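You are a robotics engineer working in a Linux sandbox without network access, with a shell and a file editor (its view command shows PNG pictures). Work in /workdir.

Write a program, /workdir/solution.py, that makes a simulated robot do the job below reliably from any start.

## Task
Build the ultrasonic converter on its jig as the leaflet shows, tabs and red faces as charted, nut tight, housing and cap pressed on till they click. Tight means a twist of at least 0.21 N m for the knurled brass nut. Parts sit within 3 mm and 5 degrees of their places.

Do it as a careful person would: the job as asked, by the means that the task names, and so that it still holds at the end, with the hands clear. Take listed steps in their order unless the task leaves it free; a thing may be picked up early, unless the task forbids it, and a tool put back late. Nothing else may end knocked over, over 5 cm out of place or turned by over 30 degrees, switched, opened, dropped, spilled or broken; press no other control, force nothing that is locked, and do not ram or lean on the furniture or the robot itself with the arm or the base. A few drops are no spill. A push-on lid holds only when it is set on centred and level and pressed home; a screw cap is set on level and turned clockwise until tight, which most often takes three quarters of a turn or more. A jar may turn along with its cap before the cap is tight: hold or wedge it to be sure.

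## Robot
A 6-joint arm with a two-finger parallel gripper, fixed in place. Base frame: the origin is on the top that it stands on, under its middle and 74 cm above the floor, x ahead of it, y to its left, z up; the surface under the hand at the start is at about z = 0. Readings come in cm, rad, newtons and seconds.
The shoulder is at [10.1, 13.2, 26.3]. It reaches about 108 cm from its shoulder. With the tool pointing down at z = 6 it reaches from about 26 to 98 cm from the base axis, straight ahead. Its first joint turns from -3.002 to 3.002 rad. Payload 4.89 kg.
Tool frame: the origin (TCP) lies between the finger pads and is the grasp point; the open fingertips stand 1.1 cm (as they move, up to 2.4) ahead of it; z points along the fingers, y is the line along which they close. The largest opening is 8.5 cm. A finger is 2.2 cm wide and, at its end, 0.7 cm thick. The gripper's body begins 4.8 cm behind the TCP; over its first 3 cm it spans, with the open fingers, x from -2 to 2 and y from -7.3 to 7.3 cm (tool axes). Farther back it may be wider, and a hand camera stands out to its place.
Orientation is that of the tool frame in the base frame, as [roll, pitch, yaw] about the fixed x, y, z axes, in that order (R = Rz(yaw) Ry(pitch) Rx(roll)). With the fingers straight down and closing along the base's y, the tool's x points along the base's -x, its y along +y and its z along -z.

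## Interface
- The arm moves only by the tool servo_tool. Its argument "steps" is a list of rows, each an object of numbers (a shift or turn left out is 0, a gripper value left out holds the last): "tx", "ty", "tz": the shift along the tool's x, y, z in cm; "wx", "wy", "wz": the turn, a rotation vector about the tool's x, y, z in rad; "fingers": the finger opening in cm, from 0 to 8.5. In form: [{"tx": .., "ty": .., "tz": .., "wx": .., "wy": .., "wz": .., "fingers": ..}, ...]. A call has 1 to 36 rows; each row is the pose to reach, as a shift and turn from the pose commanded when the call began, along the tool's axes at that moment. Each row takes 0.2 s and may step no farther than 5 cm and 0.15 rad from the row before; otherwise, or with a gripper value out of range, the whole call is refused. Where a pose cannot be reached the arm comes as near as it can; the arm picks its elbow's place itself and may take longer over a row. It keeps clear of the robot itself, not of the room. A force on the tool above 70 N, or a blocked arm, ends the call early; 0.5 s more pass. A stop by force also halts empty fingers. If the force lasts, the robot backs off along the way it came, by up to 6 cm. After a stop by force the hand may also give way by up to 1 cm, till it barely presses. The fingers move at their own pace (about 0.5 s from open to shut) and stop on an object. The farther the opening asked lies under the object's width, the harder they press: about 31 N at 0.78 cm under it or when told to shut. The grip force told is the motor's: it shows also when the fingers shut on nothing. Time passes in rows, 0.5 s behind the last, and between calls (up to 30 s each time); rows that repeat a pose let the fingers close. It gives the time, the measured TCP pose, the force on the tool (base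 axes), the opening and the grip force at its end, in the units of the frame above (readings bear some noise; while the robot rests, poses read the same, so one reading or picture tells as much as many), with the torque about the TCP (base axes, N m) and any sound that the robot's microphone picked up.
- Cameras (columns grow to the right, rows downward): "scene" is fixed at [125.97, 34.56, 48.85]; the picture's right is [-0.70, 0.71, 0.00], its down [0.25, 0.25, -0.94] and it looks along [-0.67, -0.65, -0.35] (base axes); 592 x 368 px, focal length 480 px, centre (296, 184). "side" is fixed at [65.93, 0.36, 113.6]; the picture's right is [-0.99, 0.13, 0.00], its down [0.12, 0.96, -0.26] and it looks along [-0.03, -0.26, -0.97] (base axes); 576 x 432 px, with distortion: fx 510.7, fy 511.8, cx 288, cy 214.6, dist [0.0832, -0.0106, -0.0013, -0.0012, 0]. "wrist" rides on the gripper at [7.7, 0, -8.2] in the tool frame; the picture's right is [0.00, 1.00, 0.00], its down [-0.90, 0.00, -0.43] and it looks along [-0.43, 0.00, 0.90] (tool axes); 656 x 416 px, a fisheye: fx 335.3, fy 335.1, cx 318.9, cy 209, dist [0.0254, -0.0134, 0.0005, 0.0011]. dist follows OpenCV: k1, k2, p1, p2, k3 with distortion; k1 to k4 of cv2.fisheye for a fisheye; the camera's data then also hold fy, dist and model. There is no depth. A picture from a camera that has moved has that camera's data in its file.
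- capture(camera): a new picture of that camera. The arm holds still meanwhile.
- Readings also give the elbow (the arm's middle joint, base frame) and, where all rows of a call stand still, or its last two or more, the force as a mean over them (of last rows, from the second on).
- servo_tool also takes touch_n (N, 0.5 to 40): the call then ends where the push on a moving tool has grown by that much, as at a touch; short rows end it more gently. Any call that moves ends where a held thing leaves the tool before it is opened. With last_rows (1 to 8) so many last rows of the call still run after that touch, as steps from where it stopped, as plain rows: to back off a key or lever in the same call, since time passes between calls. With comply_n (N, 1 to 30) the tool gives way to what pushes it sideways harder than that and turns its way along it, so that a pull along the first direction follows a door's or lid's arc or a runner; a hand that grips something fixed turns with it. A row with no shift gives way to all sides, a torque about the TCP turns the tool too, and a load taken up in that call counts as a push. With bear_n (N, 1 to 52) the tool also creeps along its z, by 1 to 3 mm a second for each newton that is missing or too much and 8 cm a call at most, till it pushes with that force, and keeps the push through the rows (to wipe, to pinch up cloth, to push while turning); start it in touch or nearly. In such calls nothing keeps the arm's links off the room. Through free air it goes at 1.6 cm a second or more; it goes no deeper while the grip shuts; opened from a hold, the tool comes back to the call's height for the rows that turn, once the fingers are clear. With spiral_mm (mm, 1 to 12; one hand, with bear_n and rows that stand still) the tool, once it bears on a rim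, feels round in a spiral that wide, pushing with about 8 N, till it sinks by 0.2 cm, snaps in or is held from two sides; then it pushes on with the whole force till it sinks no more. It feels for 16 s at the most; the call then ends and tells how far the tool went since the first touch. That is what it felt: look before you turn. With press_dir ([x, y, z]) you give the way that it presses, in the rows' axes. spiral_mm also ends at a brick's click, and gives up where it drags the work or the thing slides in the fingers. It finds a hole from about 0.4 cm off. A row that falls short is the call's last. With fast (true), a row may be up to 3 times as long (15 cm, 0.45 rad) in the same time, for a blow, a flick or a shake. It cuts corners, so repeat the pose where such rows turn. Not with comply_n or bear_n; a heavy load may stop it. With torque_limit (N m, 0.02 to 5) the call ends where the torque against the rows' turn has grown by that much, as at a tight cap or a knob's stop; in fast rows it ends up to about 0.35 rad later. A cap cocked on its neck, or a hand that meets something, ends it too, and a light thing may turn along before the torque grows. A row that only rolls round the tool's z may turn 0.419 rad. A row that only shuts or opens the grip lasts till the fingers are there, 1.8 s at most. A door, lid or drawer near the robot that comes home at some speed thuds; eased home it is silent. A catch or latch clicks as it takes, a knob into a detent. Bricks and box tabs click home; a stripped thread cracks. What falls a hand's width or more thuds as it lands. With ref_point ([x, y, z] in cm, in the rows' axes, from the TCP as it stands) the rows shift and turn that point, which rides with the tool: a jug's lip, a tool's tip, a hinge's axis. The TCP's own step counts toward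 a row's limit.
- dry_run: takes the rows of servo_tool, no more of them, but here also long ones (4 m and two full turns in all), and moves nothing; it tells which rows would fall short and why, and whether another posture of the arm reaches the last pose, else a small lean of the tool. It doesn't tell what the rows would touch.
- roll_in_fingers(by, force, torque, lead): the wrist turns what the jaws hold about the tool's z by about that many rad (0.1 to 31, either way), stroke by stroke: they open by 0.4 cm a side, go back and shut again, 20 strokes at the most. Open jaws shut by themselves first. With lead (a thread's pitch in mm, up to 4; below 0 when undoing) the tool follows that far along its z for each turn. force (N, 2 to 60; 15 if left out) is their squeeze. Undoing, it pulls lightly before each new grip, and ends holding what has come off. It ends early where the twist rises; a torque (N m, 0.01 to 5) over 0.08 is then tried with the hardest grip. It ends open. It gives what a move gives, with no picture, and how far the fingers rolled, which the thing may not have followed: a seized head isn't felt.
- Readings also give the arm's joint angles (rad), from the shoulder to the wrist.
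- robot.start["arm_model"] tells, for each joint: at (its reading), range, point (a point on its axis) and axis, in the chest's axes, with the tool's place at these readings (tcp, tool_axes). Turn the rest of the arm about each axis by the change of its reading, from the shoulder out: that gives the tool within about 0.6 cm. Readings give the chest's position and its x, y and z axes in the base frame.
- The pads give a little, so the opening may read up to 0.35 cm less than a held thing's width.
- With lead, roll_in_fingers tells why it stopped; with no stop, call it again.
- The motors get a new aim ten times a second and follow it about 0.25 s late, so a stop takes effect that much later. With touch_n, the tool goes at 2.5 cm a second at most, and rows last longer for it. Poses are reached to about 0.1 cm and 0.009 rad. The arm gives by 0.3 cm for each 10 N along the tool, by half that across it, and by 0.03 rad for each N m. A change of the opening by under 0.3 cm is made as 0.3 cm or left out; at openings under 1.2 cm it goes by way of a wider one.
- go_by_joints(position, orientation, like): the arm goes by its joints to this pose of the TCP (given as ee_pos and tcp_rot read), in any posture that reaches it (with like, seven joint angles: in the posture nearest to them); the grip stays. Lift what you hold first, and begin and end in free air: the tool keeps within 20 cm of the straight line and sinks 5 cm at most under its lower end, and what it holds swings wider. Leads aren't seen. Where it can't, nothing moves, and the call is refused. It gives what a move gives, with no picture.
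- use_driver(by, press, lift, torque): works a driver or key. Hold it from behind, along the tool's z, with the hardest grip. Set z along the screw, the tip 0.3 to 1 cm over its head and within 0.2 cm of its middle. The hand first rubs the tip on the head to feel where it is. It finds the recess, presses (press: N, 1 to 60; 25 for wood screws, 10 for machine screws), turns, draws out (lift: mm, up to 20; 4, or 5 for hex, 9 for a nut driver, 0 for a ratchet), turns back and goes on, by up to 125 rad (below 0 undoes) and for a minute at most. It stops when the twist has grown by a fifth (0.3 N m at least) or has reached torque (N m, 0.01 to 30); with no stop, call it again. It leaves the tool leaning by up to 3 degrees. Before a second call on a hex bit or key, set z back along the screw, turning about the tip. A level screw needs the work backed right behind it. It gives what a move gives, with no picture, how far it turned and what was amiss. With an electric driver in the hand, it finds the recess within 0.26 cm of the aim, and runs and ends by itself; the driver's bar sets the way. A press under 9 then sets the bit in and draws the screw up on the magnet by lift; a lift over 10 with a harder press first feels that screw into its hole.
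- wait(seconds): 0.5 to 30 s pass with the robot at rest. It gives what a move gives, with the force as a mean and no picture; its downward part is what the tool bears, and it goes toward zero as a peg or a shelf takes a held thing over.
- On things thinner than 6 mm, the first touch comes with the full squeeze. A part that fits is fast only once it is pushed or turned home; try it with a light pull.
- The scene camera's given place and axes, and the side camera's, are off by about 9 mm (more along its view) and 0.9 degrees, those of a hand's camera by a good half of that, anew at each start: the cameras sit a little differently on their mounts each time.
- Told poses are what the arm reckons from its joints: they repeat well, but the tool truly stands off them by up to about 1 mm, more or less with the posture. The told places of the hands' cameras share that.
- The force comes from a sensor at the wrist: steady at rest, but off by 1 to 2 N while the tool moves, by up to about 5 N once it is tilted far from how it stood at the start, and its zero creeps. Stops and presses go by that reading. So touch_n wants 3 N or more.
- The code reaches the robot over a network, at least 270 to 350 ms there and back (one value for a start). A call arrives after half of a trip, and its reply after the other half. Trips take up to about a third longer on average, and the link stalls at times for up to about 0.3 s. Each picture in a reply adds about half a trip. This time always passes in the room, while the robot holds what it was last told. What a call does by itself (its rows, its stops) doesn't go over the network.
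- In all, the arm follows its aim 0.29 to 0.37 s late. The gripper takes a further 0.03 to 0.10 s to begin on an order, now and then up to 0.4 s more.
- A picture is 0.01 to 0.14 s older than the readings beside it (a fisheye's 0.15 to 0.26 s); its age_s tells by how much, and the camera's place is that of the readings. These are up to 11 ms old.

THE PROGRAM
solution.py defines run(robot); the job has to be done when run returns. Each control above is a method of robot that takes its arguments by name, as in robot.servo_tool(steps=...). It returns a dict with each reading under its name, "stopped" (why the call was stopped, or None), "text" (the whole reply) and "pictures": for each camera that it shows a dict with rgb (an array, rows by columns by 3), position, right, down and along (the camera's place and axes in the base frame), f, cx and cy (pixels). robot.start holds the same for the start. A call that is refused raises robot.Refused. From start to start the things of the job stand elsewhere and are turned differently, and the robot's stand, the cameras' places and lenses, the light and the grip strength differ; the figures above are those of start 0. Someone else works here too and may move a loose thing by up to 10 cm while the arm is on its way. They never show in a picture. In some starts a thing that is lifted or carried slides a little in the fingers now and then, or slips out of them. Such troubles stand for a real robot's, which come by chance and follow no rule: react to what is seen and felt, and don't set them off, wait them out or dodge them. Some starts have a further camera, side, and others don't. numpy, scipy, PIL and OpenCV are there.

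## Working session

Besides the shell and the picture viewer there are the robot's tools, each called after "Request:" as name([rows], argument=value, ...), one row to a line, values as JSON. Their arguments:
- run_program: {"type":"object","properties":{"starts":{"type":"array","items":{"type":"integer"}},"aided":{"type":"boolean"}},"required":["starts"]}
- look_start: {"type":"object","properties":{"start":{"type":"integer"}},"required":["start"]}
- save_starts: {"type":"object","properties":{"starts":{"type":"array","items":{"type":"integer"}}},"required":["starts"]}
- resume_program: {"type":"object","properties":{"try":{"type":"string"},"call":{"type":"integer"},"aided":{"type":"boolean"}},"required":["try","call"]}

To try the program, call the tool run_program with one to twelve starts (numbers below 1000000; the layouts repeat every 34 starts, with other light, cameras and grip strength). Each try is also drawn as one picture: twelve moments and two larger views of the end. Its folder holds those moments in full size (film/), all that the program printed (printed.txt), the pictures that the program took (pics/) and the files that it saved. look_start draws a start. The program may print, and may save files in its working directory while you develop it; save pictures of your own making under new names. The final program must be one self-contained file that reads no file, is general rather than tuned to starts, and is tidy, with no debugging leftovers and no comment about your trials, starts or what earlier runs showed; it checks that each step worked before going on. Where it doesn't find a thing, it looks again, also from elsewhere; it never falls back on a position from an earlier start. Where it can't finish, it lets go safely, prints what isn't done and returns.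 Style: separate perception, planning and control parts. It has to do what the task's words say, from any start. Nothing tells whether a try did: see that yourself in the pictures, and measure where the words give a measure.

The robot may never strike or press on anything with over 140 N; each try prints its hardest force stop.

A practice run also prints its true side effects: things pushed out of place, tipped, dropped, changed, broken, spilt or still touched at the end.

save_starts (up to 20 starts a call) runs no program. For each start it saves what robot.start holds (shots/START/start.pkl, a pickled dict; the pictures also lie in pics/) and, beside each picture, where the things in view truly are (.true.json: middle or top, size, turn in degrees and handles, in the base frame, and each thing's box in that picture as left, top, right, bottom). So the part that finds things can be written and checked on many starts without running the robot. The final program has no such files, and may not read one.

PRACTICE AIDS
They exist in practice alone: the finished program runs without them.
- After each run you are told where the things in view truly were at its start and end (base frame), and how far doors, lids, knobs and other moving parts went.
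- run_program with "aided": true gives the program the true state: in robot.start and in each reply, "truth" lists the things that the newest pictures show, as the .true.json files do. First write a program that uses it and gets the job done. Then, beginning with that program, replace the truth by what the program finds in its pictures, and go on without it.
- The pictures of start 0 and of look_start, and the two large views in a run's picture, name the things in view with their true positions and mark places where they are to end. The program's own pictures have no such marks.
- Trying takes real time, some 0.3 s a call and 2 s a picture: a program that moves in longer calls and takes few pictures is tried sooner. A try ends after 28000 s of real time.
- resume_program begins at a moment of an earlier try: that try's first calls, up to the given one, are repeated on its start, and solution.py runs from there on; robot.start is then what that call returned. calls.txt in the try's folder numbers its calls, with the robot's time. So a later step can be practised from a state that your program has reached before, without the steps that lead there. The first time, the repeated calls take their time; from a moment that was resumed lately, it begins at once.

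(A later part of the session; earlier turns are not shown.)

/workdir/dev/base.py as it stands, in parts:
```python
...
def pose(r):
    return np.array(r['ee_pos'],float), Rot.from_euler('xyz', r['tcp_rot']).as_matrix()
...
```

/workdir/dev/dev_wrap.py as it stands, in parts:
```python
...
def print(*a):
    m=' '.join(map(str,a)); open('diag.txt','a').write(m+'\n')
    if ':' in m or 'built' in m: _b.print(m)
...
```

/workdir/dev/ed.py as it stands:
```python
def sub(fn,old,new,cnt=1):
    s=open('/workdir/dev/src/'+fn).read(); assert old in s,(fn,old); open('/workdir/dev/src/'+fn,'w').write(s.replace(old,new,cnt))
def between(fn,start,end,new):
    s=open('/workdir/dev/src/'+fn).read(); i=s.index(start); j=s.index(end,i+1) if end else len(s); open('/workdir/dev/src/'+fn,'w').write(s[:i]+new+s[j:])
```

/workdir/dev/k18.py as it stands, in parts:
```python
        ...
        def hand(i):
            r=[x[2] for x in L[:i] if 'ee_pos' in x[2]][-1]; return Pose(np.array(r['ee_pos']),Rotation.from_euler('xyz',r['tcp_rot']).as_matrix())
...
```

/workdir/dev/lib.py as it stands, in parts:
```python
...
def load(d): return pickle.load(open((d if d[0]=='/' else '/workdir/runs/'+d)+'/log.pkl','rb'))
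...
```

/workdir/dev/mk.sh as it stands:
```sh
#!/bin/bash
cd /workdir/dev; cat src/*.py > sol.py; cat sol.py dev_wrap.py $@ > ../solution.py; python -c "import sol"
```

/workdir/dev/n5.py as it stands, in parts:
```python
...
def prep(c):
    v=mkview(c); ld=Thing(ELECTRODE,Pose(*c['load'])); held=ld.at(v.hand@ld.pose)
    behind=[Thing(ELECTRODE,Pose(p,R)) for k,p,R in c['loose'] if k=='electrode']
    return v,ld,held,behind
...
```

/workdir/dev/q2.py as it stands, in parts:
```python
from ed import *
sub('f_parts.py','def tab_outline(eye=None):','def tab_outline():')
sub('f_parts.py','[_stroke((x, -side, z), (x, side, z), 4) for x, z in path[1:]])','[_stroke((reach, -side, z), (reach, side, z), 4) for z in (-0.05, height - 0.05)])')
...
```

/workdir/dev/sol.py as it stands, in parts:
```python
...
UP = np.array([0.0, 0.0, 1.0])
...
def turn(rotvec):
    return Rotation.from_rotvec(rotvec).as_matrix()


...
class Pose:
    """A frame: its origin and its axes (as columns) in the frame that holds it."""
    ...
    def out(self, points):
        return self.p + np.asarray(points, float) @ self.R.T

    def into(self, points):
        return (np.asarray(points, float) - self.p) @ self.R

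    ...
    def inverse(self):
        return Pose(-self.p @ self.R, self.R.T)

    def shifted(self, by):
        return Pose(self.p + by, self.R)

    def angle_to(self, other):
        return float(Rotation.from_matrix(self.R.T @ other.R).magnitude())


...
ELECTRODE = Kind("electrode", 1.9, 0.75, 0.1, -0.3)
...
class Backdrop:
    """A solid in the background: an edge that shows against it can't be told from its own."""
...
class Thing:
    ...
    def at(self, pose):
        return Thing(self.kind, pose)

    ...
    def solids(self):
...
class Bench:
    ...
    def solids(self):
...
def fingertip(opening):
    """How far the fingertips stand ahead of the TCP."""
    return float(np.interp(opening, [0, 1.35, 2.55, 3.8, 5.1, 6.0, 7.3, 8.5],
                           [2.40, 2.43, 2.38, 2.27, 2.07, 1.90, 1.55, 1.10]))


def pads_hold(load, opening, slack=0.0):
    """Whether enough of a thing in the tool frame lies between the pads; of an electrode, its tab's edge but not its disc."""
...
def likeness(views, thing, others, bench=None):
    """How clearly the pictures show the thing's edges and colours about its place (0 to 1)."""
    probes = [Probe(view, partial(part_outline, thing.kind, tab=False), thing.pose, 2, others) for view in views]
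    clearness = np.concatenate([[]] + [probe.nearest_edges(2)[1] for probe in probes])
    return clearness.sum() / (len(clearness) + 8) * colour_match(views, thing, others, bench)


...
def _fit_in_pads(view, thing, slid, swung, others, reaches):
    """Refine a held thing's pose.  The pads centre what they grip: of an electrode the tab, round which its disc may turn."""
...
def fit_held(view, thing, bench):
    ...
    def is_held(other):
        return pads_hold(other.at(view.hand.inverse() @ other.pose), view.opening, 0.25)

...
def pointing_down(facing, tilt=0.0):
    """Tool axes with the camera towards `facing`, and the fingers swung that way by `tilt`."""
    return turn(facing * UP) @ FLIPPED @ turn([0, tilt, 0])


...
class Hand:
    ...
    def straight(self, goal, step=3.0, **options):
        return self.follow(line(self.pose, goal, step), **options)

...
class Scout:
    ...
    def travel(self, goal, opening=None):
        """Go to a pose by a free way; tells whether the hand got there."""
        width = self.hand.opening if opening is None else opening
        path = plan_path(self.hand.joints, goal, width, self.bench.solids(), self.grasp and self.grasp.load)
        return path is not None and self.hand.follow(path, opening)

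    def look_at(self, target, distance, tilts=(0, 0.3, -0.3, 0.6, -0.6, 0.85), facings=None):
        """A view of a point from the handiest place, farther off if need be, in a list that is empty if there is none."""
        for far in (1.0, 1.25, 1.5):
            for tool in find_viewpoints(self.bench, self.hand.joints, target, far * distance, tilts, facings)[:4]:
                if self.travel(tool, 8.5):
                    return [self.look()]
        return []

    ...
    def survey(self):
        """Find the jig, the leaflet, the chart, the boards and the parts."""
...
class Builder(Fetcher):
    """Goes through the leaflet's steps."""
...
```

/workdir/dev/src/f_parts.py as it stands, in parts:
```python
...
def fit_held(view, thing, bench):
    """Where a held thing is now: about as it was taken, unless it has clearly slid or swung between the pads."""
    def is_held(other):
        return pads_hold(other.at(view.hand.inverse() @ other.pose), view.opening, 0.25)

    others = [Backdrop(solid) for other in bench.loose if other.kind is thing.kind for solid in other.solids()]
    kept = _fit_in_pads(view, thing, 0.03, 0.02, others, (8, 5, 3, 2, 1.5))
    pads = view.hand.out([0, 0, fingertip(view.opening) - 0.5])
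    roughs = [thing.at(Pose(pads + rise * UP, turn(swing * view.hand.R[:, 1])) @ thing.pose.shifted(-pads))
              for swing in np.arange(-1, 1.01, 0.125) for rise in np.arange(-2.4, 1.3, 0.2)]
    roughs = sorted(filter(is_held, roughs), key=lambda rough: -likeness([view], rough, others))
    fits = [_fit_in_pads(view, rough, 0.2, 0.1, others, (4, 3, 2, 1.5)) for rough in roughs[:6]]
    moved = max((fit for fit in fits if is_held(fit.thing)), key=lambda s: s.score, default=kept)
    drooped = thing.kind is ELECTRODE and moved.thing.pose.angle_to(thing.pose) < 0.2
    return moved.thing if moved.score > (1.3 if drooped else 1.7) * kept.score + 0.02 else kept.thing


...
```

View /workdir/v/a.png

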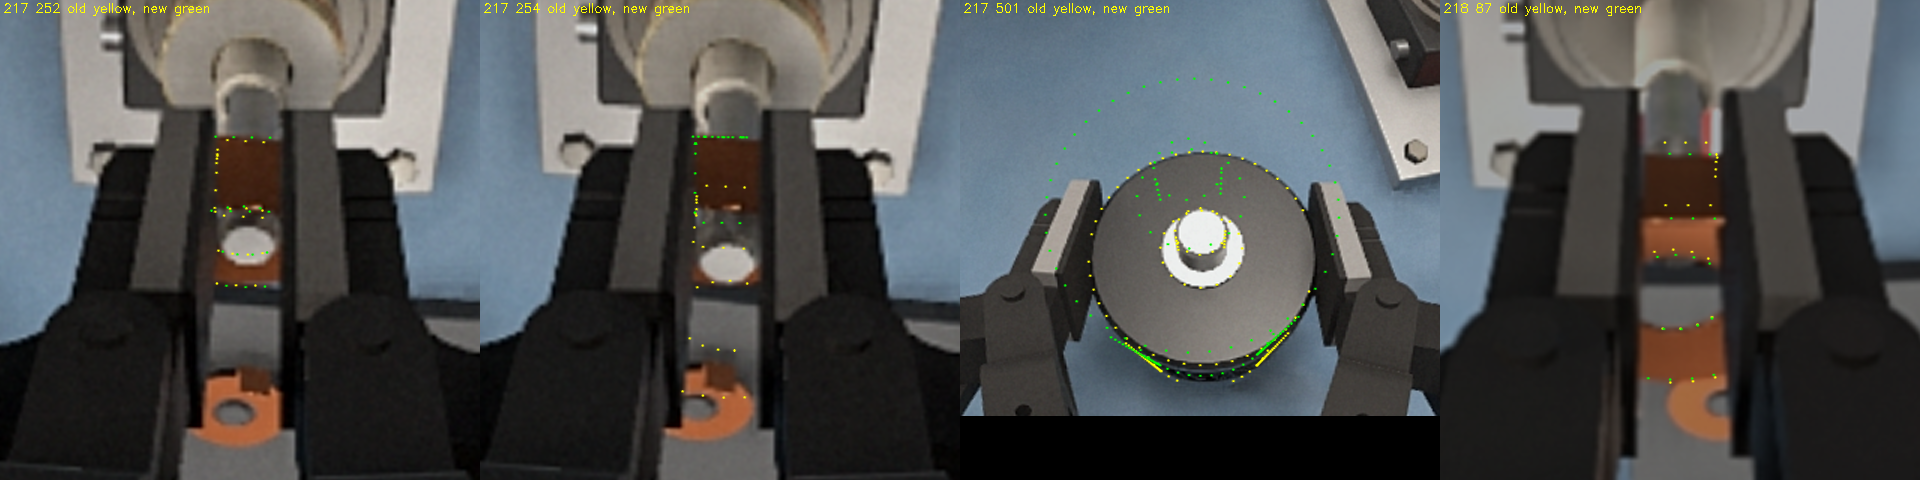

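```bash
cd /workdir/dev; export OMP_NUM_THREADS=1; cat > q3.py <<'EOF'
from ed import *
sub('f_parts.py','''        return pads_hold(other.at(view.hand.inverse() @ other.pose), view.opening, 0.25)''','''        return other.kind is not ELECTRODE or pads_hold(other.at(view.hand.inverse() @ other.pose), view.opening, 0.25)''')
EOF
python q3.py; ./mk.sh; cat > n14.py <<'EOF'
from lib import *
from sol import _fit_in_pads
from n5 import C, prep, desc
R={(o[0],o[1]):o for o in pickle.load(open('rel.pkl','rb'))}
rows=[]
for c in C:
    r=R.get((c['run'],c['index']))
    v,ld,held,behind=prep(c); others=[Backdrop(s) for t in behind for s in t.solids()]
    if abs(ld.pose.p[0])<2.3 or abs(ld.pose.p[2]-2.55)>0.3 or (ld.pose.p[0]>0 and r is None): continue
    view,thing=v,held
    K=[_fit_in_pads(v,held.at(held.pose.shifted(dx*v.hand.R[:,0])),0.03,0.02,others,re) for dx,re in ((0,(8,5,3,2,1.5)),(-0.15,(3,2,1.5)),(0,(3,2,1.5)),(0.15,(3,2,1.5)))]
    is_held=lambda o: pads_hold(o.at(view.hand.inverse() @ o.pose), view.opening, 0.25)
    pads = view.hand.out([0, 0, fingertip(view.opening) - 0.5])
    roughs = [thing.at(Pose(pads + rise * UP, turn(swing * view.hand.R[:, 1])) @ thing.pose.shifted(-pads)) for swing in np.arange(-1, 1.01, 0.125) for rise in np.arange(-2.4, 1.3, 0.2)]
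    roughs = sorted(filter(is_held, roughs), key=lambda rough: -likeness([view], rough, others))
    fits = [_fit_in_pads(view, rough, 0.2, 0.1, others, (4, 3, 2, 1.5)) for rough in roughs[:6]]
    M = max((f for f in fits if is_held(f.thing)), key=lambda s: s.score, default=K[0])
    rows.append((c['run'],c['index'],np.sign(ld.pose.p[0]),[(s.score,(v.hand.inverse()@s.thing.pose).p,s.thing.pose.angle_to(held.pose)) for s in K+[M]],None if r is None or abs(r[4])>8 else r[2]))
pickle.dump(rows,open('n14.pkl','wb'))
EOF
timeout 570 python n14.py; cat > n15.py <<'EOF'
import pickle,numpy as np
np.set_printoptions(precision=3,suppress=True)
rows=pickle.load(open('n14.pkl','rb'))
for side in (-1,1):
    Z=[r for r in rows if r[2]==side]
    for name,pick in (('first',lambda S:S[0]),('best',lambda S:max(S[:4],key=lambda s:s[0])),('best1.1',lambda S:max([(1.1*S[0][0],*S[0][1:])]+S[1:4],key=lambda s:s[0]))):
        E=np.array([pick(r[3])[1]-r[4] for r in Z if r[4] is not None])
        ratio=np.array([(r[3][4][0]-0.02)/max(pick(r[3])[0],1e-3) for r in Z])
        print(side,name,len(E),E.mean(0),E.std(0),'max',np.abs(E[:,0]).max().round(2),'ratios>1.15',sorted(ratio[ratio>1.15].round(2)))
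for r in rows:
    S=r[3]
    if S[4][0]>1.3*S[0][0]+0.02: print(r[0],r[1],r[2],[round(s[0],2) for s in S],S[0][1],S[4][1],round(S[4][2],2),r[4])
EOF
python n15.py | sed 's/np.float64//g'
```

```text
-1 first 25 [ 0.005  0.007 -0.06 ] [0.051 0.062 0.046] max 0.11 ratios>1.15 [(1.15), (1.17), (1.17), (1.18), (1.18), (1.2), (1.22), (1.24), (1.25), (1.28), (1.3), (1.3), (1.38), (1.41), (1.42), (1.43), (1.45), (1.47), (1.51), (1.55), (1.71), (5.17), (8.39), (23.49)]
-1 best 25 [ 0.007  0.009 -0.06 ] [0.052 0.047 0.041] max 0.15 ratios>1.15 [(1.18), (1.2), (1.22), (1.27), (1.28), (1.3), (1.3), (1.32), (1.38), (1.45), (1.47), (1.51), (1.71), (2.42), (8.39), (11.54)]
-1 best1.1 25 [ 0.005  0.003 -0.057] [0.055 0.047 0.042] max 0.15 ratios>1.15 [(1.17), (1.18), (1.18), (1.25), (1.27), (1.32), (1.32), (1.33), (1.37), (1.56), (2.42), (7.62), (11.54)]
1 first 63 [-0.006  0.     0.013] [0.033 0.028 0.055] max 0.1 ratios>1.15 []
1 best 63 [-0.007  0.     0.014] [0.033 0.028 0.055] max 0.1 ratios>1.15 []
1 best1.1 63 [-0.006  0.     0.013] [0.033 0.028 0.055] max 0.1 ratios>1.15 []
030_start217 252 -1.0 [0.06, 0.03, 0.04, 0.06, 0.53] [-2.346  0.095  2.741] [-2.12  -0.005  3.521] 0.34 None
030_start217 263 -1.0 [0.03, 0.03, 0.04, 0.06, 0.7] [-2.733 -0.079  2.568] [-2.349 -0.109  3.415] 0.07 None
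030_start218 87 -1.0 [0.45, 0.34, 0.41, 0.29, 0.64] [-2.628 -0.075  2.721] [-2.726 -0.083  2.901] 0.06 None
030_start218 132 -1.0 [0.41, 0.55, 0.55, 0.3, 0.6] [-2.481 -0.243  2.623] [-2.287 -0.386  2.545] 0.08 [-2.592 -0.44   2.787]
021_start51 183 -1.0 [0.13, 0.22, 0.28, 0.11, 0.69] [-2.522 -0.056  2.693] [-2.577 -0.036  2.232] 0.13 None
021_start51 190 -1.0 [0.33, 0.21, 0.16, 0.13, 0.59] [-2.476  0.18   2.234] [-2.463  0.074  2.103] 0.14 None
034_start251 71 -1.0 [0.42, 0.3, 0.42, 0.47, 0.61] [-2.548 -0.006  2.563] [-2.76  -0.155  2.748] 0.06 None
034_start251 79 -1.0 [0.39, 0.45, 0.39, 0.49, 0.57] [-2.532 -0.104  2.541] [-2.707 -0.026  2.758] 0.02 None
034_start251 84 -1.0 [0.28, 0.31, 0.33, 0.26, 0.45] [-2.655 -0.006  2.574] [-2.653 -0.048  2.33 ] 0.14 None
034_start251 84 -1.0 [0.29, 0.27, 0.28, 0.23, 0.44] [-2.683  0.01   2.599] [-2.575 -0.096  2.314] 0.1 None
034_start251 84 -1.0 [0.31, 0.29, 0.31, 0.29, 0.48] [-2.629 -0.027  2.532] [-2.543 -0.06   2.298] 0.08 None
034_start251 86 -1.0 [0.5, 0.35, 0.27, 0.07, 0.67] [-2.652 -0.067  2.432] [-2.885 -0.068  2.633] 0.12 None
034_start251 86 -1.0 [0.45, 0.3, 0.09, 0.09, 0.67] [-2.681 -0.046  2.463] [-2.727 -0.072  2.477] 0.11 None
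```

```bash
cd /workdir/dev; export OMP_NUM_THREADS=1; cat > q4.py <<'EOF'
from ed import *
sub('f_parts.py','''    drooped = thing.kind is ELECTRODE and moved.thing.pose.angle_to(thing.pose) < 0.2
''','''    disc_in_view = thing.kind is ELECTRODE and view.hand.into(thing.pose.p)[0] > 0
    drooped = disc_in_view and moved.thing.pose.angle_to(thing.pose) < 0.2
''')
EOF
python q4.py; cat > stretch.py <<'EOF'

def _run(robot):
    B=Builder(robot); B.survey(); h=B.hand
    for tilt,z,far in ((0.0,14,25),(0.6,12,25),(1.1,14,20)):
        start=Pose(np.array([5.0,-70,z+8]),pointing_down(np.radians(85),tilt*0.5))
        print('DEV: out',B.travel(start,2.5))
        for _ in range(3): ok=h.straight(Pose(np.array([5.0,-70-far,z+4]),pointing_down(np.radians(85),tilt)))
        print('DEV: stretched',ok,h.pose.p,np.round(h.joints,3),h.reply.get('stopped'))
        t=_time.time(); print('DEV: look',len(B.look_at(B.bench.jig.p,30)),'%.1f s'%(_time.time()-t),np.round(h.joints,2))
EOF
./mk.sh stretch.py
```

```text
(no output)
```

Request:
run_program(starts=[13], aided=true)

```text
start 13: the program ran to its end; ended at 111 s after 46 calls; force stops 0; side effects: none; picture: runs/037_start13/film.png
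truly, at the start (base frame, cm): white insulating sleeve middle [31.0, -29.7, 3.5], turned -95.0 degrees; copper electrode middle [27.2, -60.9, 2.6], turned 73.0 degrees; piezo ring middle [26.1, -17.2, 2.3], turned -95.0 degrees; copper electrode middle [33.1, -61.9, 2.6], turned -83.0 degrees; piezo ring middle [32.0, -17.7, 2.3], turned -95.0 degrees; copper electrode middle [26.2, -70.4, 2.6], turned 100.0 degrees; piezo ring middle [31.5, -23.7, 2.3], turned -95.0 degrees; copper electrode middle [32.2, -71.4, 2.6], turned -103.0 degrees; piezo ring middle [25.5, -23.1, 2.3], turned -95.0 degrees; steel back mass middle [8.3, -43.4, 1.1], turned 10.0 degrees; thick washer middle [25.0, -29.1, 2.1], turned -95.0 degrees; knurled brass nut middle [17.4, -45.1, 0.6], turned 110.0 degrees; black converter housing middle [11.2, -55.8, 2.9], turned 114.0 degrees; red dust cap middle [42.1, -67.4, 0.8], turned 141.0 degrees; electrode board middle [29.7, -66.2, 1.2], turned -95.0 degrees
truly, at the end (base frame, cm): white insulating sleeve middle [31.0, -29.7, 3.5], turned -95.0 degrees; copper electrode middle [27.2, -60.9, 2.6], turned 73.0 degrees; piezo ring middle [26.1, -17.2, 2.3], turned -95.0 degrees; copper electrode middle [33.1, -61.9, 2.6], turned -83.0 degrees; piezo ring middle [32.0, -17.7, 2.3], turned -95.0 degrees; copper electrode middle [26.2, -70.4, 2.6], turned 100.0 degrees; piezo ring middle [31.5, -23.7, 2.3], turned -95.0 degrees; copper electrode middle [32.2, -71.4, 2.6], turned -103.0 degrees; piezo ring middle [25.5, -23.1, 2.3], turned -95.0 degrees; steel back mass middle [8.3, -43.4, 1.1], turned 10.0 degrees; thick washer middle [25.0, -29.1, 2.1], turned -95.0 degrees; knurled brass nut middle [17.4, -45.1, 0.6], turned 110.0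 degrees; black converter housing middle [11.2, -55.8, 2.9], turned 114.0 degrees; red dust cap middle [42.1, -67.4, 0.8], turned 141.0 degrees; ring board middle [28.5, -23.4, 1.2], turned -95.0 degrees; electrode board middle [29.7, -66.2, 1.2], turned -95.0 degrees
DEV: out True
DEV: stretched False [  4.99 -91.32  18.48] [-1.73  1.36  0.02  1.39  1.57 -0.07] None
DEV: look 1 4.9 s [-1.38  0.14  2.08  2.21  1.58  0.01]
DEV: out True
DEV: stretched False [  5.05 -80.07  18.17] [-1.74  1.33  0.04  0.96  1.61 -0.08] None
DEV: look 1 4.8 s [-1.39  0.13  2.07  2.21  1.57  0.01]
DEV: out True
DEV: stretched False [  5.04 -73.55  21.15] [-1.75  1.28  0.07  0.72  1.63 -0.07] None
DEV: look 1 4.2 s [-1.39  0.13  2.07  2.2   1.57  0.01]
```

```bash
cd /workdir/dev; cat > guard.py <<'EOF'

_plan_path=plan_path; _fails=[0]
def plan_path(joints,*a,**k):
    p=_plan_path(joints,*a,**k)
    _fails[0]=0 if p is not None else _fails[0]+1
    if _fails[0] in (4,20): print('DEV: no path from',np.round(joints,3),_fails[0])
    if _fails[0]>=60: raise RuntimeError('DEV stuck')
    return p
EOF
./mk.sh guard.py; cp -r src src_038
```

```text
(no output)
```

Request:
run_program(starts=[252,253,254,255,256,257,258,259,260,261,285,319], aided=false)

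```text
start 252: the program ran to its end; ended at 893 s after 312 calls; force stops 0; side effects: none; picture: runs/038_start252/film.png
truly, at the start (base frame, cm): white insulating sleeve middle [31.8, -32.5, 3.5], turned -90.0 degrees; copper electrode middle [29.8, -64.7, 2.6], turned 78.0 degrees; piezo ring middle [25.8, -20.5, 2.3], turned -90.0 degrees; copper electrode middle [35.8, -65.2, 2.6], turned -78.0 degrees; piezo ring middle [31.8, -20.5, 2.3], turned -90.0 degrees; copper electrode middle [29.7, -74.3, 2.6], turned 105.0 degrees; piezo ring middle [31.8, -26.5, 2.3], turned -90.0 degrees; copper electrode middle [35.7, -74.8, 2.6], turned -98.0 degrees; piezo ring middle [25.8, -26.5, 2.3], turned -90.0 degrees; steel back mass middle [42.8, -30.7, 1.1], turned 12.0 degrees; thick washer middle [25.8, -32.5, 2.1], turned -90.0 degrees; knurled brass nut middle [12.5, -33.7, 0.6], turned -175.0 degrees; black converter housing middle [12.6, -70.4, 2.9], turned 115.0 degrees; red dust cap middle [38.9, -57.4, 0.8], turned 53.0 degrees
truly, at the end (base frame, cm): white insulating sleeve middle [27.6, -49.0, 7.5], turned -110.0 degrees; copper electrode middle [27.5, -48.7, 6.6], turned 90.0 degrees; piezo ring middle [27.6, -49.0, 6.4], turned -135.0 degrees; copper electrode middle [27.5, -49.2, 8.8], turned -91.0 degrees; piezo ring middle [27.6, -49.0, 8.7], turned -121.0 degrees; copper electrode middle [27.5, -48.8, 8.1], turned 90.0 degrees; piezo ring middle [27.5, -49.0, 7.9], turned -121.0 degrees; copper electrode middle [27.6, -49.3, 7.3], turned -89.0 degrees; piezo ring middle [27.6, -49.0, 7.2], turned -45.0 degrees; steel back mass middle [27.5, -49.0, 10.1], turned -19.0 degrees; thick washer middle [27.6, -49.0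, 11.3], turned -111.0 degrees; knurled brass nut middle [27.5, -49.0, 12.0], turned 167.0 degrees; black converter housing middle [27.5, -49.0, 10.0], turned 76.0 degrees; red dust cap middle [27.5, -49.0, 14.8], turned 36.0 degrees; ring board middle [28.8, -26.5, 1.2], turned -90.0 degrees; electrode board middle [32.7, -69.7, 1.2], turned -90.0 degrees
The converter is built.

start 253: the program ran to its end; ended at 941 s after 345 calls; force stops 0; side effects: none; picture: runs/038_start253/film.png
truly, at the start (base frame, cm): white insulating sleeve middle [70.1, -27.1, 3.5], turned 163.0 degrees; copper electrode middle [32.4, -17.4, 2.6], turned -4.0 degrees; piezo ring middle [83.3, -24.8, 2.3], turned 163.0 degrees; copper electrode middle [32.8, -23.4, 2.6], turned -160.0 degrees; piezo ring middle [81.6, -30.6, 2.3], turned 163.0 degrees; copper electrode middle [22.9, -18.7, 2.6], turned 23.0 degrees; piezo ring middle [75.8, -28.8, 2.3], turned 163.0 degrees; copper electrode middle [23.3, -24.7, 2.6], turned -180.0 degrees; piezo ring middle [77.6, -23.1, 2.3], turned 163.0 degrees; steel back mass middle [92.6, -19.4, 1.1], turned 84.0 degrees; thick washer middle [71.8, -21.3, 2.1], turned 163.0 degrees; knurled brass nut middle [50.6, -15.5, 0.6], turned -30.0 degrees; black converter housing middle [38.4, -42.0, 2.9], turned -12.0 degrees; red dust cap middle [8.2, -26.9, 0.8], turned 83.0 degrees; stack chart middle [29.1, -59.2, 13.3], turned 175.0 degrees
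truly, at the end (base frame, cm): white insulating sleeve middle [51.0, -27.5, 7.5], turned -165.0 degrees; copper electrode middle [51.2, -27.5, 6.6], turned 2.0 degrees; piezo ring middle [51.0, -27.4, 6.4], turned -137.0 degrees; copper electrode middle [51.2, -27.4, 8.1], turned 1.0 degrees; piezo ring middle [50.9, -27.4, 8.7], turned -158.0 degrees; copper electrode middle [50.8, -27.5, 8.8], turned 180.0 degrees; piezo ring middle [51.0, -27.4, 7.9], turned -158.0 degrees; copper electrode middle [50.8, -27.5, 7.3], turned 180.0 degrees; piezo ring middle [51.0, -27.5, 7.2], turned -137.0 degrees; steel back mass middle [51.0, -27.5, 10.1], turned 99.0 degrees; thick washer middle [51.0, -27.5, 11.3], turned -159.0 degrees; knurled brass nut middle [51.0, -27.5, 12.0], turned -29.0 degrees; black converter housing middle [51.0, -27.5, 10.0], turned 13.0 degrees; red dust cap middle [51.0, -27.5, 14.8], turned 113.0 degrees; ring board middle [76.7, -26.0, 1.2], turned 163.0 degrees; electrode board middle [27.8, -21.0, 1.2], turned -172.0 degrees
The converter is built.

start 254: the program ran to its end; ended at 911 s after 316 calls; force stops 0; side effects: none; picture: runs/038_start254/film.png
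truly, at the start (base frame, cm): white insulating sleeve middle [26.1, 21.2, 3.5], turned -26.0 degrees; copper electrode middle [58.7, 16.8, 2.6], turned 161.0 degrees; piezo ring middle [12.7, 21.0, 2.3], turned -26.0 degrees; copper electrode middle [59.9, 22.7, 2.6], turned 5.0 degrees; piezo ring middle [15.3, 26.4, 2.3], turned -26.0 degrees; copper electrode middle [68.2, 15.6, 2.6], turned -172.0 degrees; piezo ring middle [20.7, 23.8, 2.3], turned -26.0 degrees; copper electrode middle [69.4, 21.5, 2.6], turned -15.0 degrees; piezo ring middle [18.1, 18.4, 2.3], turned -26.0 degrees; steel back mass middle [7.0, 36.2, 1.1], turned 106.0 degrees; thick washer middle [23.5, 15.8, 2.1], turned -26.0 degrees; knurled brass nut middle [18.5, 37.6, 0.6], turned -164.0 degrees; black converter housing middle [62.8, 35.0, 2.9], turned -165.0 degrees; red dust cap middle [52.3, 40.3, 0.8], turned 97.0 degrees; electrode board middle [64.1, 19.1, 1.2], turned -7.0 degrees
truly, at the end (base frame, cm): white insulating sleeve middle [44.1, 27.5, 7.5], turned -40.0 degrees; copper electrode middle [44.3, 27.4, 7.3], turned 2.0 degrees; piezo ring middle [44.0, 27.5, 6.4], turned -111.0 degrees; copper electrode middle [43.8, 27.5, 8.1], turned -180.0 degrees; piezo ring middle [44.0, 27.5, 7.2], turned -130.0 degrees; copper electrode middle [44.3, 27.5, 8.8], turned 0.0 degrees; piezo ring middle [44.0, 27.5, 7.9], turned -85.0 degrees; copper electrode middle [43.8, 27.4, 6.6], turned -179.0 degrees; piezo ring middle [44.1, 27.6, 8.7], turned -68.0 degrees; steel back mass middle [44.0, 27.5, 10.1], turned 45.0 degrees; thick washer middle [44.0, 27.5, 11.3], turned -61.0 degrees; knurled brass nut middle [44.0, 27.5, 12.0], turned 138.0 degrees; black converter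 housing middle [44.0, 27.5, 10.0], turned -57.0 degrees; red dust cap middle [44.0, 27.5, 14.8], turned 78.0 degrees; electrode board middle [64.1, 19.1, 1.2], turned -7.0 degrees; ring board middle [19.4, 21.1, 1.2], turned -26.0 degrees
The converter is built.

start 255: the program ran to its end; ended at 990 s after 339 calls; force stops 0; side effects: none; picture: runs/038_start255/film.png
truly, at the start (base frame, cm): white insulating sleeve middle [30.6, -25.1, 3.5], turned -80.0 degrees; copper electrode middle [30.0, -64.5, 2.6], turned 58.0 degrees; piezo ring middle [22.6, -14.3, 2.3], turned -80.0 degrees; copper electrode middle [35.5, -67.0, 2.6], turned -98.0 degrees; piezo ring middle [28.5, -13.3, 2.3], turned -80.0 degrees; copper electrode middle [26.6, -73.5, 2.6], turned 85.0 degrees; piezo ring middle [29.5, -19.2, 2.3], turned -80.0 degrees; copper electrode middle [32.1, -76.0, 2.6], turned -118.0 degrees; piezo ring middle [23.6, -20.2, 2.3], turned -80.0 degrees; steel back mass middle [39.2, -1.7, 1.1], turned 28.0 degrees; thick washer middle [24.7, -26.2, 2.1], turned -80.0 degrees; knurled brass nut middle [16.2, -5.5, 0.6], turned -58.0 degrees; black converter housing middle [15.3, -52.8, 2.9], turned -100.0 degrees; red dust cap middle [37.9, -43.7, 0.8], turned -146.0 degrees; leaflet middle [57.5, -18.4, 13.3], turned -97.0 degrees
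truly, at the end (base frame, cm): white insulating sleeve middle [27.5, -44.0, 7.5], turned -97.0 degrees; copper electrode middle [27.5, -44.2, 7.3], turned -89.0 degrees; piezo ring middle [27.5, -44.0, 6.4], turned -123.0 degrees; copper electrode middle [27.5, -44.2, 8.8], turned -90.0 degrees; piezo ring middle [27.5, -44.0, 7.2], turned -112.0 degrees; copper electrode middle [27.5, -43.7, 6.6], turned 91.0 degrees; piezo ring middle [27.5, -43.9, 7.9], turned -141.0 degrees; copper electrode middle [27.5, -43.7, 8.1], turned 91.0 degrees; piezo ring middle [27.5, -43.9, 8.7], turned -112.0 degrees; steel back mass middle [27.5, -44.0, 10.1], turned -33.0 degrees; thick washer middle [27.5, -44.0, 11.3], turned -114.0 degrees; black converter housing middle [27.5, -44.0, 10.0], turned 87.0 degrees; red dust cap middle [27.5, -44.0, 14.8], turned 133.0 degrees; ring board middle [26.6, -19.7, 1.2], turned -80.0 degrees; electrode board middle [31.0, -70.2, 1.2], turned -110.0 degrees
The converter is built.

start 256: the program ran to its end; ended at 942 s after 343 calls; force stops 0; side effects: none; picture: runs/038_start256/film.png
truly, at the start (base frame, cm): white insulating sleeve middle [66.4, -29.6, 3.5], turned 172.0 degrees; copper electrode middle [34.7, -14.2, 2.6], turned 1.0 degrees; piezo ring middle [79.2, -25.4, 2.3], turned 172.0 degrees; copper electrode middle [35.5, -20.1, 2.6], turned -155.0 degrees; piezo ring middle [78.3, -31.3, 2.3], turned 172.0 degrees; copper electrode middle [25.3, -16.1, 2.6], turned 28.0 degrees; piezo ring middle [72.4, -30.5, 2.3], turned 172.0 degrees; copper electrode middle [26.1, -22.1, 2.6], turned -175.0 degrees; piezo ring middle [73.2, -24.5, 2.3], turned 172.0 degrees; steel back mass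 middle [88.4, -33.7, 1.1], turned -104.0 degrees; thick washer middle [67.3, -23.7, 2.1], turned 172.0 degrees; knurled brass nut middle [66.9, -39.2, 0.6], turned -124.0 degrees; black converter housing middle [12.1, -32.6, 2.9], turned -38.0 degrees; red dust cap middle [17.2, -14.4, 0.8], turned 86.0 degrees; stack chart middle [26.6, -55.9, 13.3], turned -169.0 degrees; electrode board middle [30.4, -18.1, 1.2], turned -167.0 degrees
truly, at the end (base frame, cm): white insulating sleeve middle [51.0, -27.5, 7.5], turned -144.0 degrees; copper electrode middle [51.1, -27.5, 8.1], turned -1.0 degrees; piezo ring middle [51.0, -27.5, 6.4], turned -124.0 degrees; copper electrode middle [50.8, -27.5, 8.8], turned -178.0 degrees; piezo ring middle [50.9, -27.5, 8.7], turned -158.0 degrees; copper electrode middle [51.2, -27.5, 6.6], turned -2.0 degrees; piezo ring middle [50.9, -27.4, 7.9], turned -158.0 degrees; copper electrode middle [50.8, -27.5, 7.3], turned -179.0 degrees; piezo ring middle [50.9, -27.5, 7.2], turned -144.0 degrees; steel back mass middle [51.0, -27.5, 10.1], turned -75.0 degrees; thick washer middle [50.9, -27.5, 11.3], turned -160.0 degrees; knurled brass nut middle [51.0, -27.5, 12.0], turned -105.0 degrees; black converter housing middle [51.0, -27.5, 10.0], turned -37.0 degrees; red dust cap middle [51.0, -27.5, 14.8], turned 112.0 degrees; electrode board middle [30.4, -18.1, 1.2], turned -167.0 degrees; ring board middle [72.8, -27.5, 1.2], turned 172.0 degrees
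housing: it slipped out of the fingers
The converter is built.

start 257: the program ran to its end; ended at 911 s after 314 calls; force stops 0; side effects: none; picture: runs/038_start257/film.png
truly, at the start (base frame, cm): white insulating sleeve middle [27.0, -37.4, 3.5], turned -94.0 degrees; copper electrode middle [16.0, -68.2, 2.6], turned 61.0 degrees; piezo ring middle [21.7, -25.1, 2.3], turned -94.0 degrees; copper electrode middle [21.6, -70.3, 2.6], turned -95.0 degrees; piezo ring middle [27.7, -25.5, 2.3], turned -94.0 degrees; copper electrode middle [13.1, -77.3, 2.6], turned 88.0 degrees; piezo ring middle [27.3, -31.4, 2.3], turned -94.0 degrees; copper electrode middle [18.8, -79.5, 2.6], turned -115.0 degrees; piezo ring middle [21.4, -31.1, 2.3], turned -94.0 degrees; steel back mass middle [38.2, -12.7, 1.1], turned -161.0 degrees; thick washer middle [21.0, -37.1, 2.1], turned -94.0 degrees; knurled brass nut middle [41.3, -30.2, 0.6], turned 153.0 degrees; black converter housing middle [36.9, -78.7, 2.9], turned 134.0 degrees; red dust cap middle [34.2, -66.6, 0.8], turned 68.0 degrees; leaflet middle [58.3, -31.3, 13.3], turned -83.0 degrees
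truly, at the end (base frame, cm): white insulating sleeve middle [27.5, -53.9, 7.5], turned -120.0 degrees; copper electrode middle [27.5, -54.2, 7.3], turned -90.0 degrees; piezo ring middle [27.5, -54.0, 6.4], turned 41.0 degrees; copper electrode middle [27.5, -54.2, 8.8], turned -90.0 degrees; piezo ring middle [27.5, -53.9, 7.2], turned -111.0 degrees; copper electrode middle [27.5, -53.7, 6.6], turned 90.0 degrees; piezo ring middle [27.5, -53.9, 7.9], turned -139.0 degrees; copper electrode middle [27.4, -53.7, 8.1], turned 90.0 degrees; piezo ring middle [27.5, -53.9, 8.7], turned -94.0 degrees; steel back mass middle [27.5, -54.0, 10.1], turned 154.0 degrees; thick washer middle [27.5, -53.9, 11.3], turned -94.0 degrees; knurled brass nut middle [27.5, -54.0, 12.0], turned 105.0 degrees; black converter housing middle [27.5, -54.0, 10.0], turned -100.0 degrees; red dust cap middle [27.5, -54.0, 14.8], turned 80.0 degrees; ring board middle [24.4, -31.3, 1.2], turned -94.0 degrees; electrode board middle [17.4, -73.8, 1.2], turned -107.0 degrees
The converter is built.

start 258: the program ran to its end; ended at 915 s after 324 calls; force stops 0; side effects: none; picture: runs/038_start258/film.png
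truly, at the start (base frame, cm): white insulating sleeve middle [37.7, -27.2, 3.5], turned -106.0 degrees; copper electrode middle [24.8, -58.2, 2.6], turned 48.0 degrees; piezo ring middle [35.3, -14.0, 2.3], turned -106.0 degrees; copper electrode middle [29.8, -61.6, 2.6], turned -108.0 degrees; piezo ring middle [41.1, -15.7, 2.3], turned -106.0 degrees; copper electrode middle [20.0, -66.5, 2.6], turned 75.0 degrees; piezo ring middle [39.4, -21.4, 2.3], turned -106.0 degrees; copper electrode middle [25.0, -69.9, 2.6], turned -128.0 degrees; piezo ring middle [33.6, -19.7, 2.3], turned -106.0 degrees; steel back mass middle [38.9, 1.5, 1.1], turned 86.0 degrees; thick washer middle [32.0, -25.5, 2.1], turned -106.0 degrees; knurled brass nut middle [25.6, -1.8, 0.6], turned 156.0 degrees; black converter housing middle [33.9, -82.3, 2.9], turned 8.0 degrees; red dust cap middle [15.2, -81.6, 0.8], turned -179.0 degrees; leaflet middle [60.4, -15.0, 13.3], turned -91.0 degrees; ring board middle [36.5, -20.6, 1.2], turned -106.0 degrees
truly, at the end (base frame, cm): white insulating sleeve middle [27.5, -38.9, 7.5], turned -139.0 degrees; copper electrode middle [27.6, -38.7, 8.1], turned 90.0 degrees; piezo ring middle [27.5, -38.9, 6.4], turned -137.0 degrees; copper electrode middle [27.5, -39.2, 8.8], turned -90.0 degrees; piezo ring middle [27.5, -38.9, 8.7], turned -154.0 degrees; copper electrode middle [27.5, -38.8, 6.6], turned 90.0 degrees; piezo ring middle [27.5, -38.9, 7.9], turned -137.0 degrees; copper electrode middle [27.5, -39.2, 7.3], turned -89.0 degrees; piezo ring middle [27.6, -38.9, 7.2], turned -137.0 degrees; steel back mass middle [27.5, -38.9, 10.1], turned 12.0 degrees; thick washer middle [27.5, -39.0, 11.3], turned -139.0 degrees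; knurled brass nut middle [27.5, -39.0, 12.0], turned 71.0 degrees; black converter housing middle [27.5, -39.0, 10.0], turned -96.0 degrees; red dust cap middle [27.5, -39.0, 14.8], turned -179.0 degrees; ring board middle [36.5, -20.6, 1.2], turned -106.0 degrees; electrode board middle [24.9, -64.0, 1.2], turned -120.0 degrees
The converter is built.

start 259: the program ran to its end; ended at 1023 s after 364 calls; force stops 0; side effects: none; picture: runs/038_start259/film.png
truly, at the start (base frame, cm): white insulating sleeve middle [22.1, -29.8, 3.5], turned -90.0 degrees; copper electrode middle [33.6, -67.1, 2.6], turned 73.0 degrees; piezo ring middle [16.1, -17.8, 2.3], turned -90.0 degrees; copper electrode middle [39.5, -68.1, 2.6], turned -83.0 degrees; piezo ring middle [22.1, -17.8, 2.3], turned -90.0 degrees; copper electrode middle [32.7, -76.7, 2.6], turned 100.0 degrees; piezo ring middle [22.1, -23.8, 2.3], turned -90.0 degrees; copper electrode middle [38.6, -77.6, 2.6], turned -103.0 degrees; piezo ring middle [16.1, -23.8, 2.3], turned -90.0 degrees; steel back mass middle [33.1, -22.6, 1.1], turned -1.0 degrees; thick washer middle [16.1, -29.8, 2.1], turned -90.0 degrees; knurled brass nut middle [17.3, -40.3, 0.6], turned -140.0 degrees; black converter housing middle [10.7, -76.8, 2.9], turned 38.0 degrees; red dust cap middle [9.6, -52.4, 0.8], turned 76.0 degrees
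truly, at the end (base frame, cm): white insulating sleeve middle [27.5, -48.9, 7.5], turned -90.0 degrees; copper electrode middle [27.5, -49.1, 8.8], turned -90.0 degrees; piezo ring middle [27.5, -48.9, 7.9], turned -94.0 degrees; copper electrode middle [27.6, -49.1, 7.3], turned -87.0 degrees; piezo ring middle [27.6, -49.0, 7.2], turned -135.0 degrees; copper electrode middle [27.6, -48.7, 8.1], turned 90.0 degrees; piezo ring middle [27.5, -49.0, 6.4], turned 45.0 degrees; copper electrode middle [27.6, -48.7, 6.6], turned 91.0 degrees; piezo ring middle [27.5, -48.9, 8.7], turned -118.0 degrees; thick washer middle [27.5, -49.0, 11.3], turned -62.0 degrees; black converter housing middle [27.5, -49.0, 10.0], turned -140.0 degrees; red dust cap middle [27.5, -49.0, 14.8], turned 91.0 degrees; ring board middle [19.1, -23.8, 1.2], turned -90.0 degrees; electrode board middle [36.1, -72.4, 1.2], turned -95.0 degrees; leaflet middle [57.2, -25.7, 13.3], turned -96.0 degrees
ring 3: it does not go on the bolt
ring 3: it does not go on the bolt
The converter is built.

start 260: the program ran to its end; ended at 926 s after 326 calls; force stops 0; side effects: none; picture: runs/038_start260/film.png
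truly, at the start (base frame, cm): white insulating sleeve middle [72.0, 25.5, 3.5], turned -147.0 degrees; copper electrode middle [40.0, 12.8, 2.6], turned 23.0 degrees; piezo ring middle [78.8, 37.1, 2.3], turned -147.0 degrees; copper electrode middle [43.0, 7.6, 2.6], turned -133.0 degrees; piezo ring middle [82.1, 32.0, 2.3], turned -147.0 degrees; copper electrode middle [32.0, 7.5, 2.6], turned 50.0 degrees; piezo ring middle [77.0, 28.8, 2.3], turned -147.0 degrees; copper electrode middle [35.1, 2.2, 2.6], turned -153.0 degrees; piezo ring middle [73.8, 33.8, 2.3], turned -147.0 degrees; steel back mass middle [70.2, 14.6, 1.1], turned -135.0 degrees; thick washer middle [68.7, 30.5, 2.1], turned -147.0 degrees; knurled brass nut middle [94.8, 41.3, 0.6], turned -60.0 degrees; black converter housing middle [35.0, -19.6, 2.9], turned -105.0 degrees; red dust cap middle [43.4, -8.1, 0.8], turned -147.0 degrees; electrode board middle [37.5, 7.5, 1.2], turned -145.0 degrees
truly, at the end (base frame, cm): copper electrode middle [55.4, 16.4, 7.3], turned -136.0 degrees; piezo ring middle [55.5, 16.6, 6.4], turned -87.0 degrees; copper electrode middle [55.3, 16.5, 8.8], turned -136.0 degrees; piezo ring middle [55.4, 16.6, 8.7], turned -115.0 degrees; copper electrode middle [55.7, 16.8, 6.6], turned 47.0 degrees; piezo ring middle [55.5, 16.6, 7.9], turned -116.0 degrees; copper electrode middle [55.7, 16.9, 8.1], turned 46.0 degrees; piezo ring middle [55.5, 16.6, 7.2], turned -86.0 degrees; steel back mass middle [55.5, 16.6, 10.1], turned -106.0 degrees; thick washer middle [55.5, 16.6, 11.3], turned -113.0 degrees; knurled brass nut middle [55.5, 16.6, 12.0], turned 75.0 degrees; black converter housing middle [55.5, 16.6, 10.0], turned 42.0 degrees;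 red dust cap middle [55.5, 16.6, 14.8], turned -68.0 degrees; electrode board middle [37.5, 7.5, 1.2], turned -145.0 degrees; ring board middle [75.4, 31.3, 1.2], turned -147.0 degrees; stack chart middle [63.3, -21.0, 13.3], turned -135.0 degrees
The converter is built.

start 261: the program ran to its end; ended at 872 s after 308 calls; force stops 0; side effects: none; picture: runs/038_start261/film.png
truly, at the start (base frame, cm): white insulating sleeve middle [18.1, -41.0, 3.5], turned -121.0 degrees; copper electrode middle [27.1, -71.7, 2.6], turned 72.0 degrees; piezo ring middle [19.1, -27.7, 2.3], turned -121.0 degrees; copper electrode middle [33.0, -72.9, 2.6], turned -84.0 degrees; piezo ring middle [24.3, -30.7, 2.3], turned -121.0 degrees; copper electrode middle [25.9, -81.2, 2.6], turned 99.0 degrees; piezo ring middle [21.2, -35.9, 2.3], turned -121.0 degrees; copper electrode middle [31.8, -82.4, 2.6], turned -104.0 degrees; piezo ring middle [16.1, -32.8, 2.3], turned -121.0 degrees; steel back mass middle [36.7, -24.1, 1.1], turned 159.0 degrees; thick washer middle [13.0, -38.0, 2.1], turned -121.0 degrees; knurled brass nut middle [43.0, -52.0, 0.6], turned 157.0 degrees; black converter housing middle [32.9, -95.4, 2.9], turned 105.0 degrees; red dust cap middle [6.6, -78.3, 0.8], turned 47.0 degrees; ring board middle [18.6, -34.3, 1.2], turned -121.0 degrees
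truly, at the end (base frame, cm): white insulating sleeve middle [27.5, -53.9, 7.5], turned -120.0 degrees; copper electrode middle [27.5, -53.7, 8.1], turned 91.0 degrees; piezo ring middle [27.5, -53.9, 6.4], turned 151.0 degrees; copper electrode middle [27.5, -54.2, 8.8], turned -90.0 degrees; piezo ring middle [27.5, -53.9, 8.7], turned -141.0 degrees; copper electrode middle [27.5, -53.7, 6.6], turned 91.0 degrees; piezo ring middle [27.5, -53.9, 7.9], turned -116.0 degrees; copper electrode middle [27.5, -54.2, 7.3], turned -91.0 degrees; piezo ring middle [27.5, -54.0, 7.2], turned -46.0 degrees; steel back mass middle [27.5, -54.0, 10.1], turned 129.0 degrees; thick washer middle [27.5, -54.0, 11.3], turned -113.0 degrees; knurled brass nut middle [27.5, -54.0, 12.0], turned 100.0 degrees; black converter housing middle [27.5, -54.0, 10.0], turned -86.0 degrees; red dust cap middle [27.5, -54.0, 14.8], turned 67.0 degrees; ring board middle [18.6, -34.3, 1.2], turned -121.0 degrees; leaflet middle [56.6, -37.2, 13.3], turned -88.0 degrees
The converter is built.

start 285: the program ran to its end; ended at 926 s after 340 calls; force stops 0; side effects: none; picture: runs/038_start285/film.png
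truly, at the start (base frame, cm): white insulating sleeve middle [30.9, -29.7, 3.5], turned -95.0 degrees; copper electrode middle [27.1, -60.9, 2.6], turned 73.0 degrees; piezo ring middle [26.0, -17.2, 2.3], turned -95.0 degrees; copper electrode middle [33.1, -61.9, 2.6], turned -83.0 degrees; piezo ring middle [32.0, -17.7, 2.3], turned -95.0 degrees; copper electrode middle [26.2, -70.4, 2.6], turned 100.0 degrees; piezo ring middle [31.5, -23.7, 2.3], turned -95.0 degrees; copper electrode middle [32.2, -71.4, 2.6], turned -103.0 degrees; piezo ring middle [25.5, -23.2, 2.3], turned -95.0 degrees; steel back mass middle [8.3, -43.4, 1.1], turned 10.0 degrees; thick washer middle [25.0, -29.1, 2.1], turned -95.0 degrees; knurled brass nut middle [17.4, -45.1, 0.6], turned 110.0 degrees; black converter housing middle [11.2, -55.8, 2.9], turned 114.0 degrees; red dust cap middle [42.1, -67.5, 0.8], turned 141.0 degrees; leaflet middle [54.7, -16.1, 13.3], turned -99.0 degrees
truly, at the end (base frame, cm): white insulating sleeve middle [27.5, -44.0, 7.5], turned -108.0 degrees; copper electrode middle [27.5, -43.8, 6.6], turned 88.0 degrees; piezo ring middle [27.5, -43.9, 6.4], turned -140.0 degrees; copper electrode middle [27.4, -44.2, 8.8], turned -89.0 degrees; piezo ring middle [27.5, -43.9, 8.7], turned -125.0 degrees; copper electrode middle [27.4, -43.8, 8.1], turned 88.0 degrees; piezo ring middle [27.4, -44.0, 7.9], turned -121.0 degrees; copper electrode middle [27.5, -44.2, 7.3], turned -89.0 degrees; piezo ring middle [27.4, -44.0, 7.2], turned -141.0 degrees; steel back mass middle [27.4, -44.0, 10.1], turned -66.0 degrees; thick washer middle [27.4, -44.0, 11.3], turned -114.0 degrees; knurled brass nut middle [27.5, -44.0, 12.0], turned 76.0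 degrees; black converter housing middle [27.5, -44.0, 10.0], turned -106.0 degrees; red dust cap middle [27.5, -44.0, 14.8], turned 113.0 degrees; ring board middle [28.5, -23.4, 1.2], turned -95.0 degrees; electrode board middle [29.6, -66.2, 1.2], turned -95.0 degrees
electrode 4: it slipped out of the fingers
The converter is built.

start 319: the program ran to its end; ended at 948 s after 354 calls; force stops 0; side effects: none; picture: runs/038_start319/film.png
truly, at the start (base frame, cm): white insulating sleeve middle [31.0, -29.7, 3.5], turned -95.0 degrees; copper electrode middle [27.2, -60.9, 2.6], turned 73.0 degrees; piezo ring middle [26.1, -17.2, 2.3], turned -95.0 degrees; copper electrode middle [33.1, -61.9, 2.6], turned -83.0 degrees; piezo ring middle [32.0, -17.7, 2.3], turned -95.0 degrees; copper electrode middle [26.2, -70.4, 2.6], turned 100.0 degrees; piezo ring middle [31.5, -23.7, 2.3], turned -95.0 degrees; copper electrode middle [32.2, -71.4, 2.6], turned -103.0 degrees; piezo ring middle [25.5, -23.1, 2.3], turned -95.0 degrees; steel back mass middle [8.3, -43.4, 1.1], turned 10.0 degrees; thick washer middle [25.0, -29.1, 2.1], turned -95.0 degrees; knurled brass nut middle [17.4, -45.1, 0.6], turned 110.0 degrees; black converter housing middle [11.2, -55.8, 2.9], turned 114.0 degrees; red dust cap middle [42.1, -67.4, 0.8], turned 141.0 degrees
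truly, at the end (base frame, cm): white insulating sleeve middle [27.5, -44.0, 7.5], turned -106.0 degrees; copper electrode middle [27.5, -43.8, 6.6], turned 89.0 degrees; piezo ring middle [27.5, -44.0, 6.4], turned -141.0 degrees; copper electrode middle [27.5, -44.2, 8.8], turned -88.0 degrees; piezo ring middle [27.5, -44.0, 7.2], turned -124.0 degrees; copper electrode middle [27.6, -43.7, 8.1], turned 90.0 degrees; piezo ring middle [27.6, -43.9, 7.9], turned -141.0 degrees; copper electrode middle [27.6, -44.3, 7.3], turned -87.0 degrees; piezo ring middle [27.5, -43.9, 8.7], turned -113.0 degrees; steel back mass middle [27.5, -44.0, 10.1], turned -78.0 degrees; thick washer middle [27.6, -44.0, 11.3], turned -113.0 degrees; knurled brass nut middle [27.5, -44.0, 12.0], turned 91.0 degrees; black converter housing middle [27.5, -44.0, 10.0], turned -38.0 degrees; red dust cap middle [27.5, -44.0, 14.8], turned 125.0 degrees; electrode board middle [29.7, -66.2, 1.2], turned -95.0 degrees; ring board middle [28.5, -23.4, 1.2], turned -95.0 degrees
back mass: it slipped out of the fingers
The converter is built.
```

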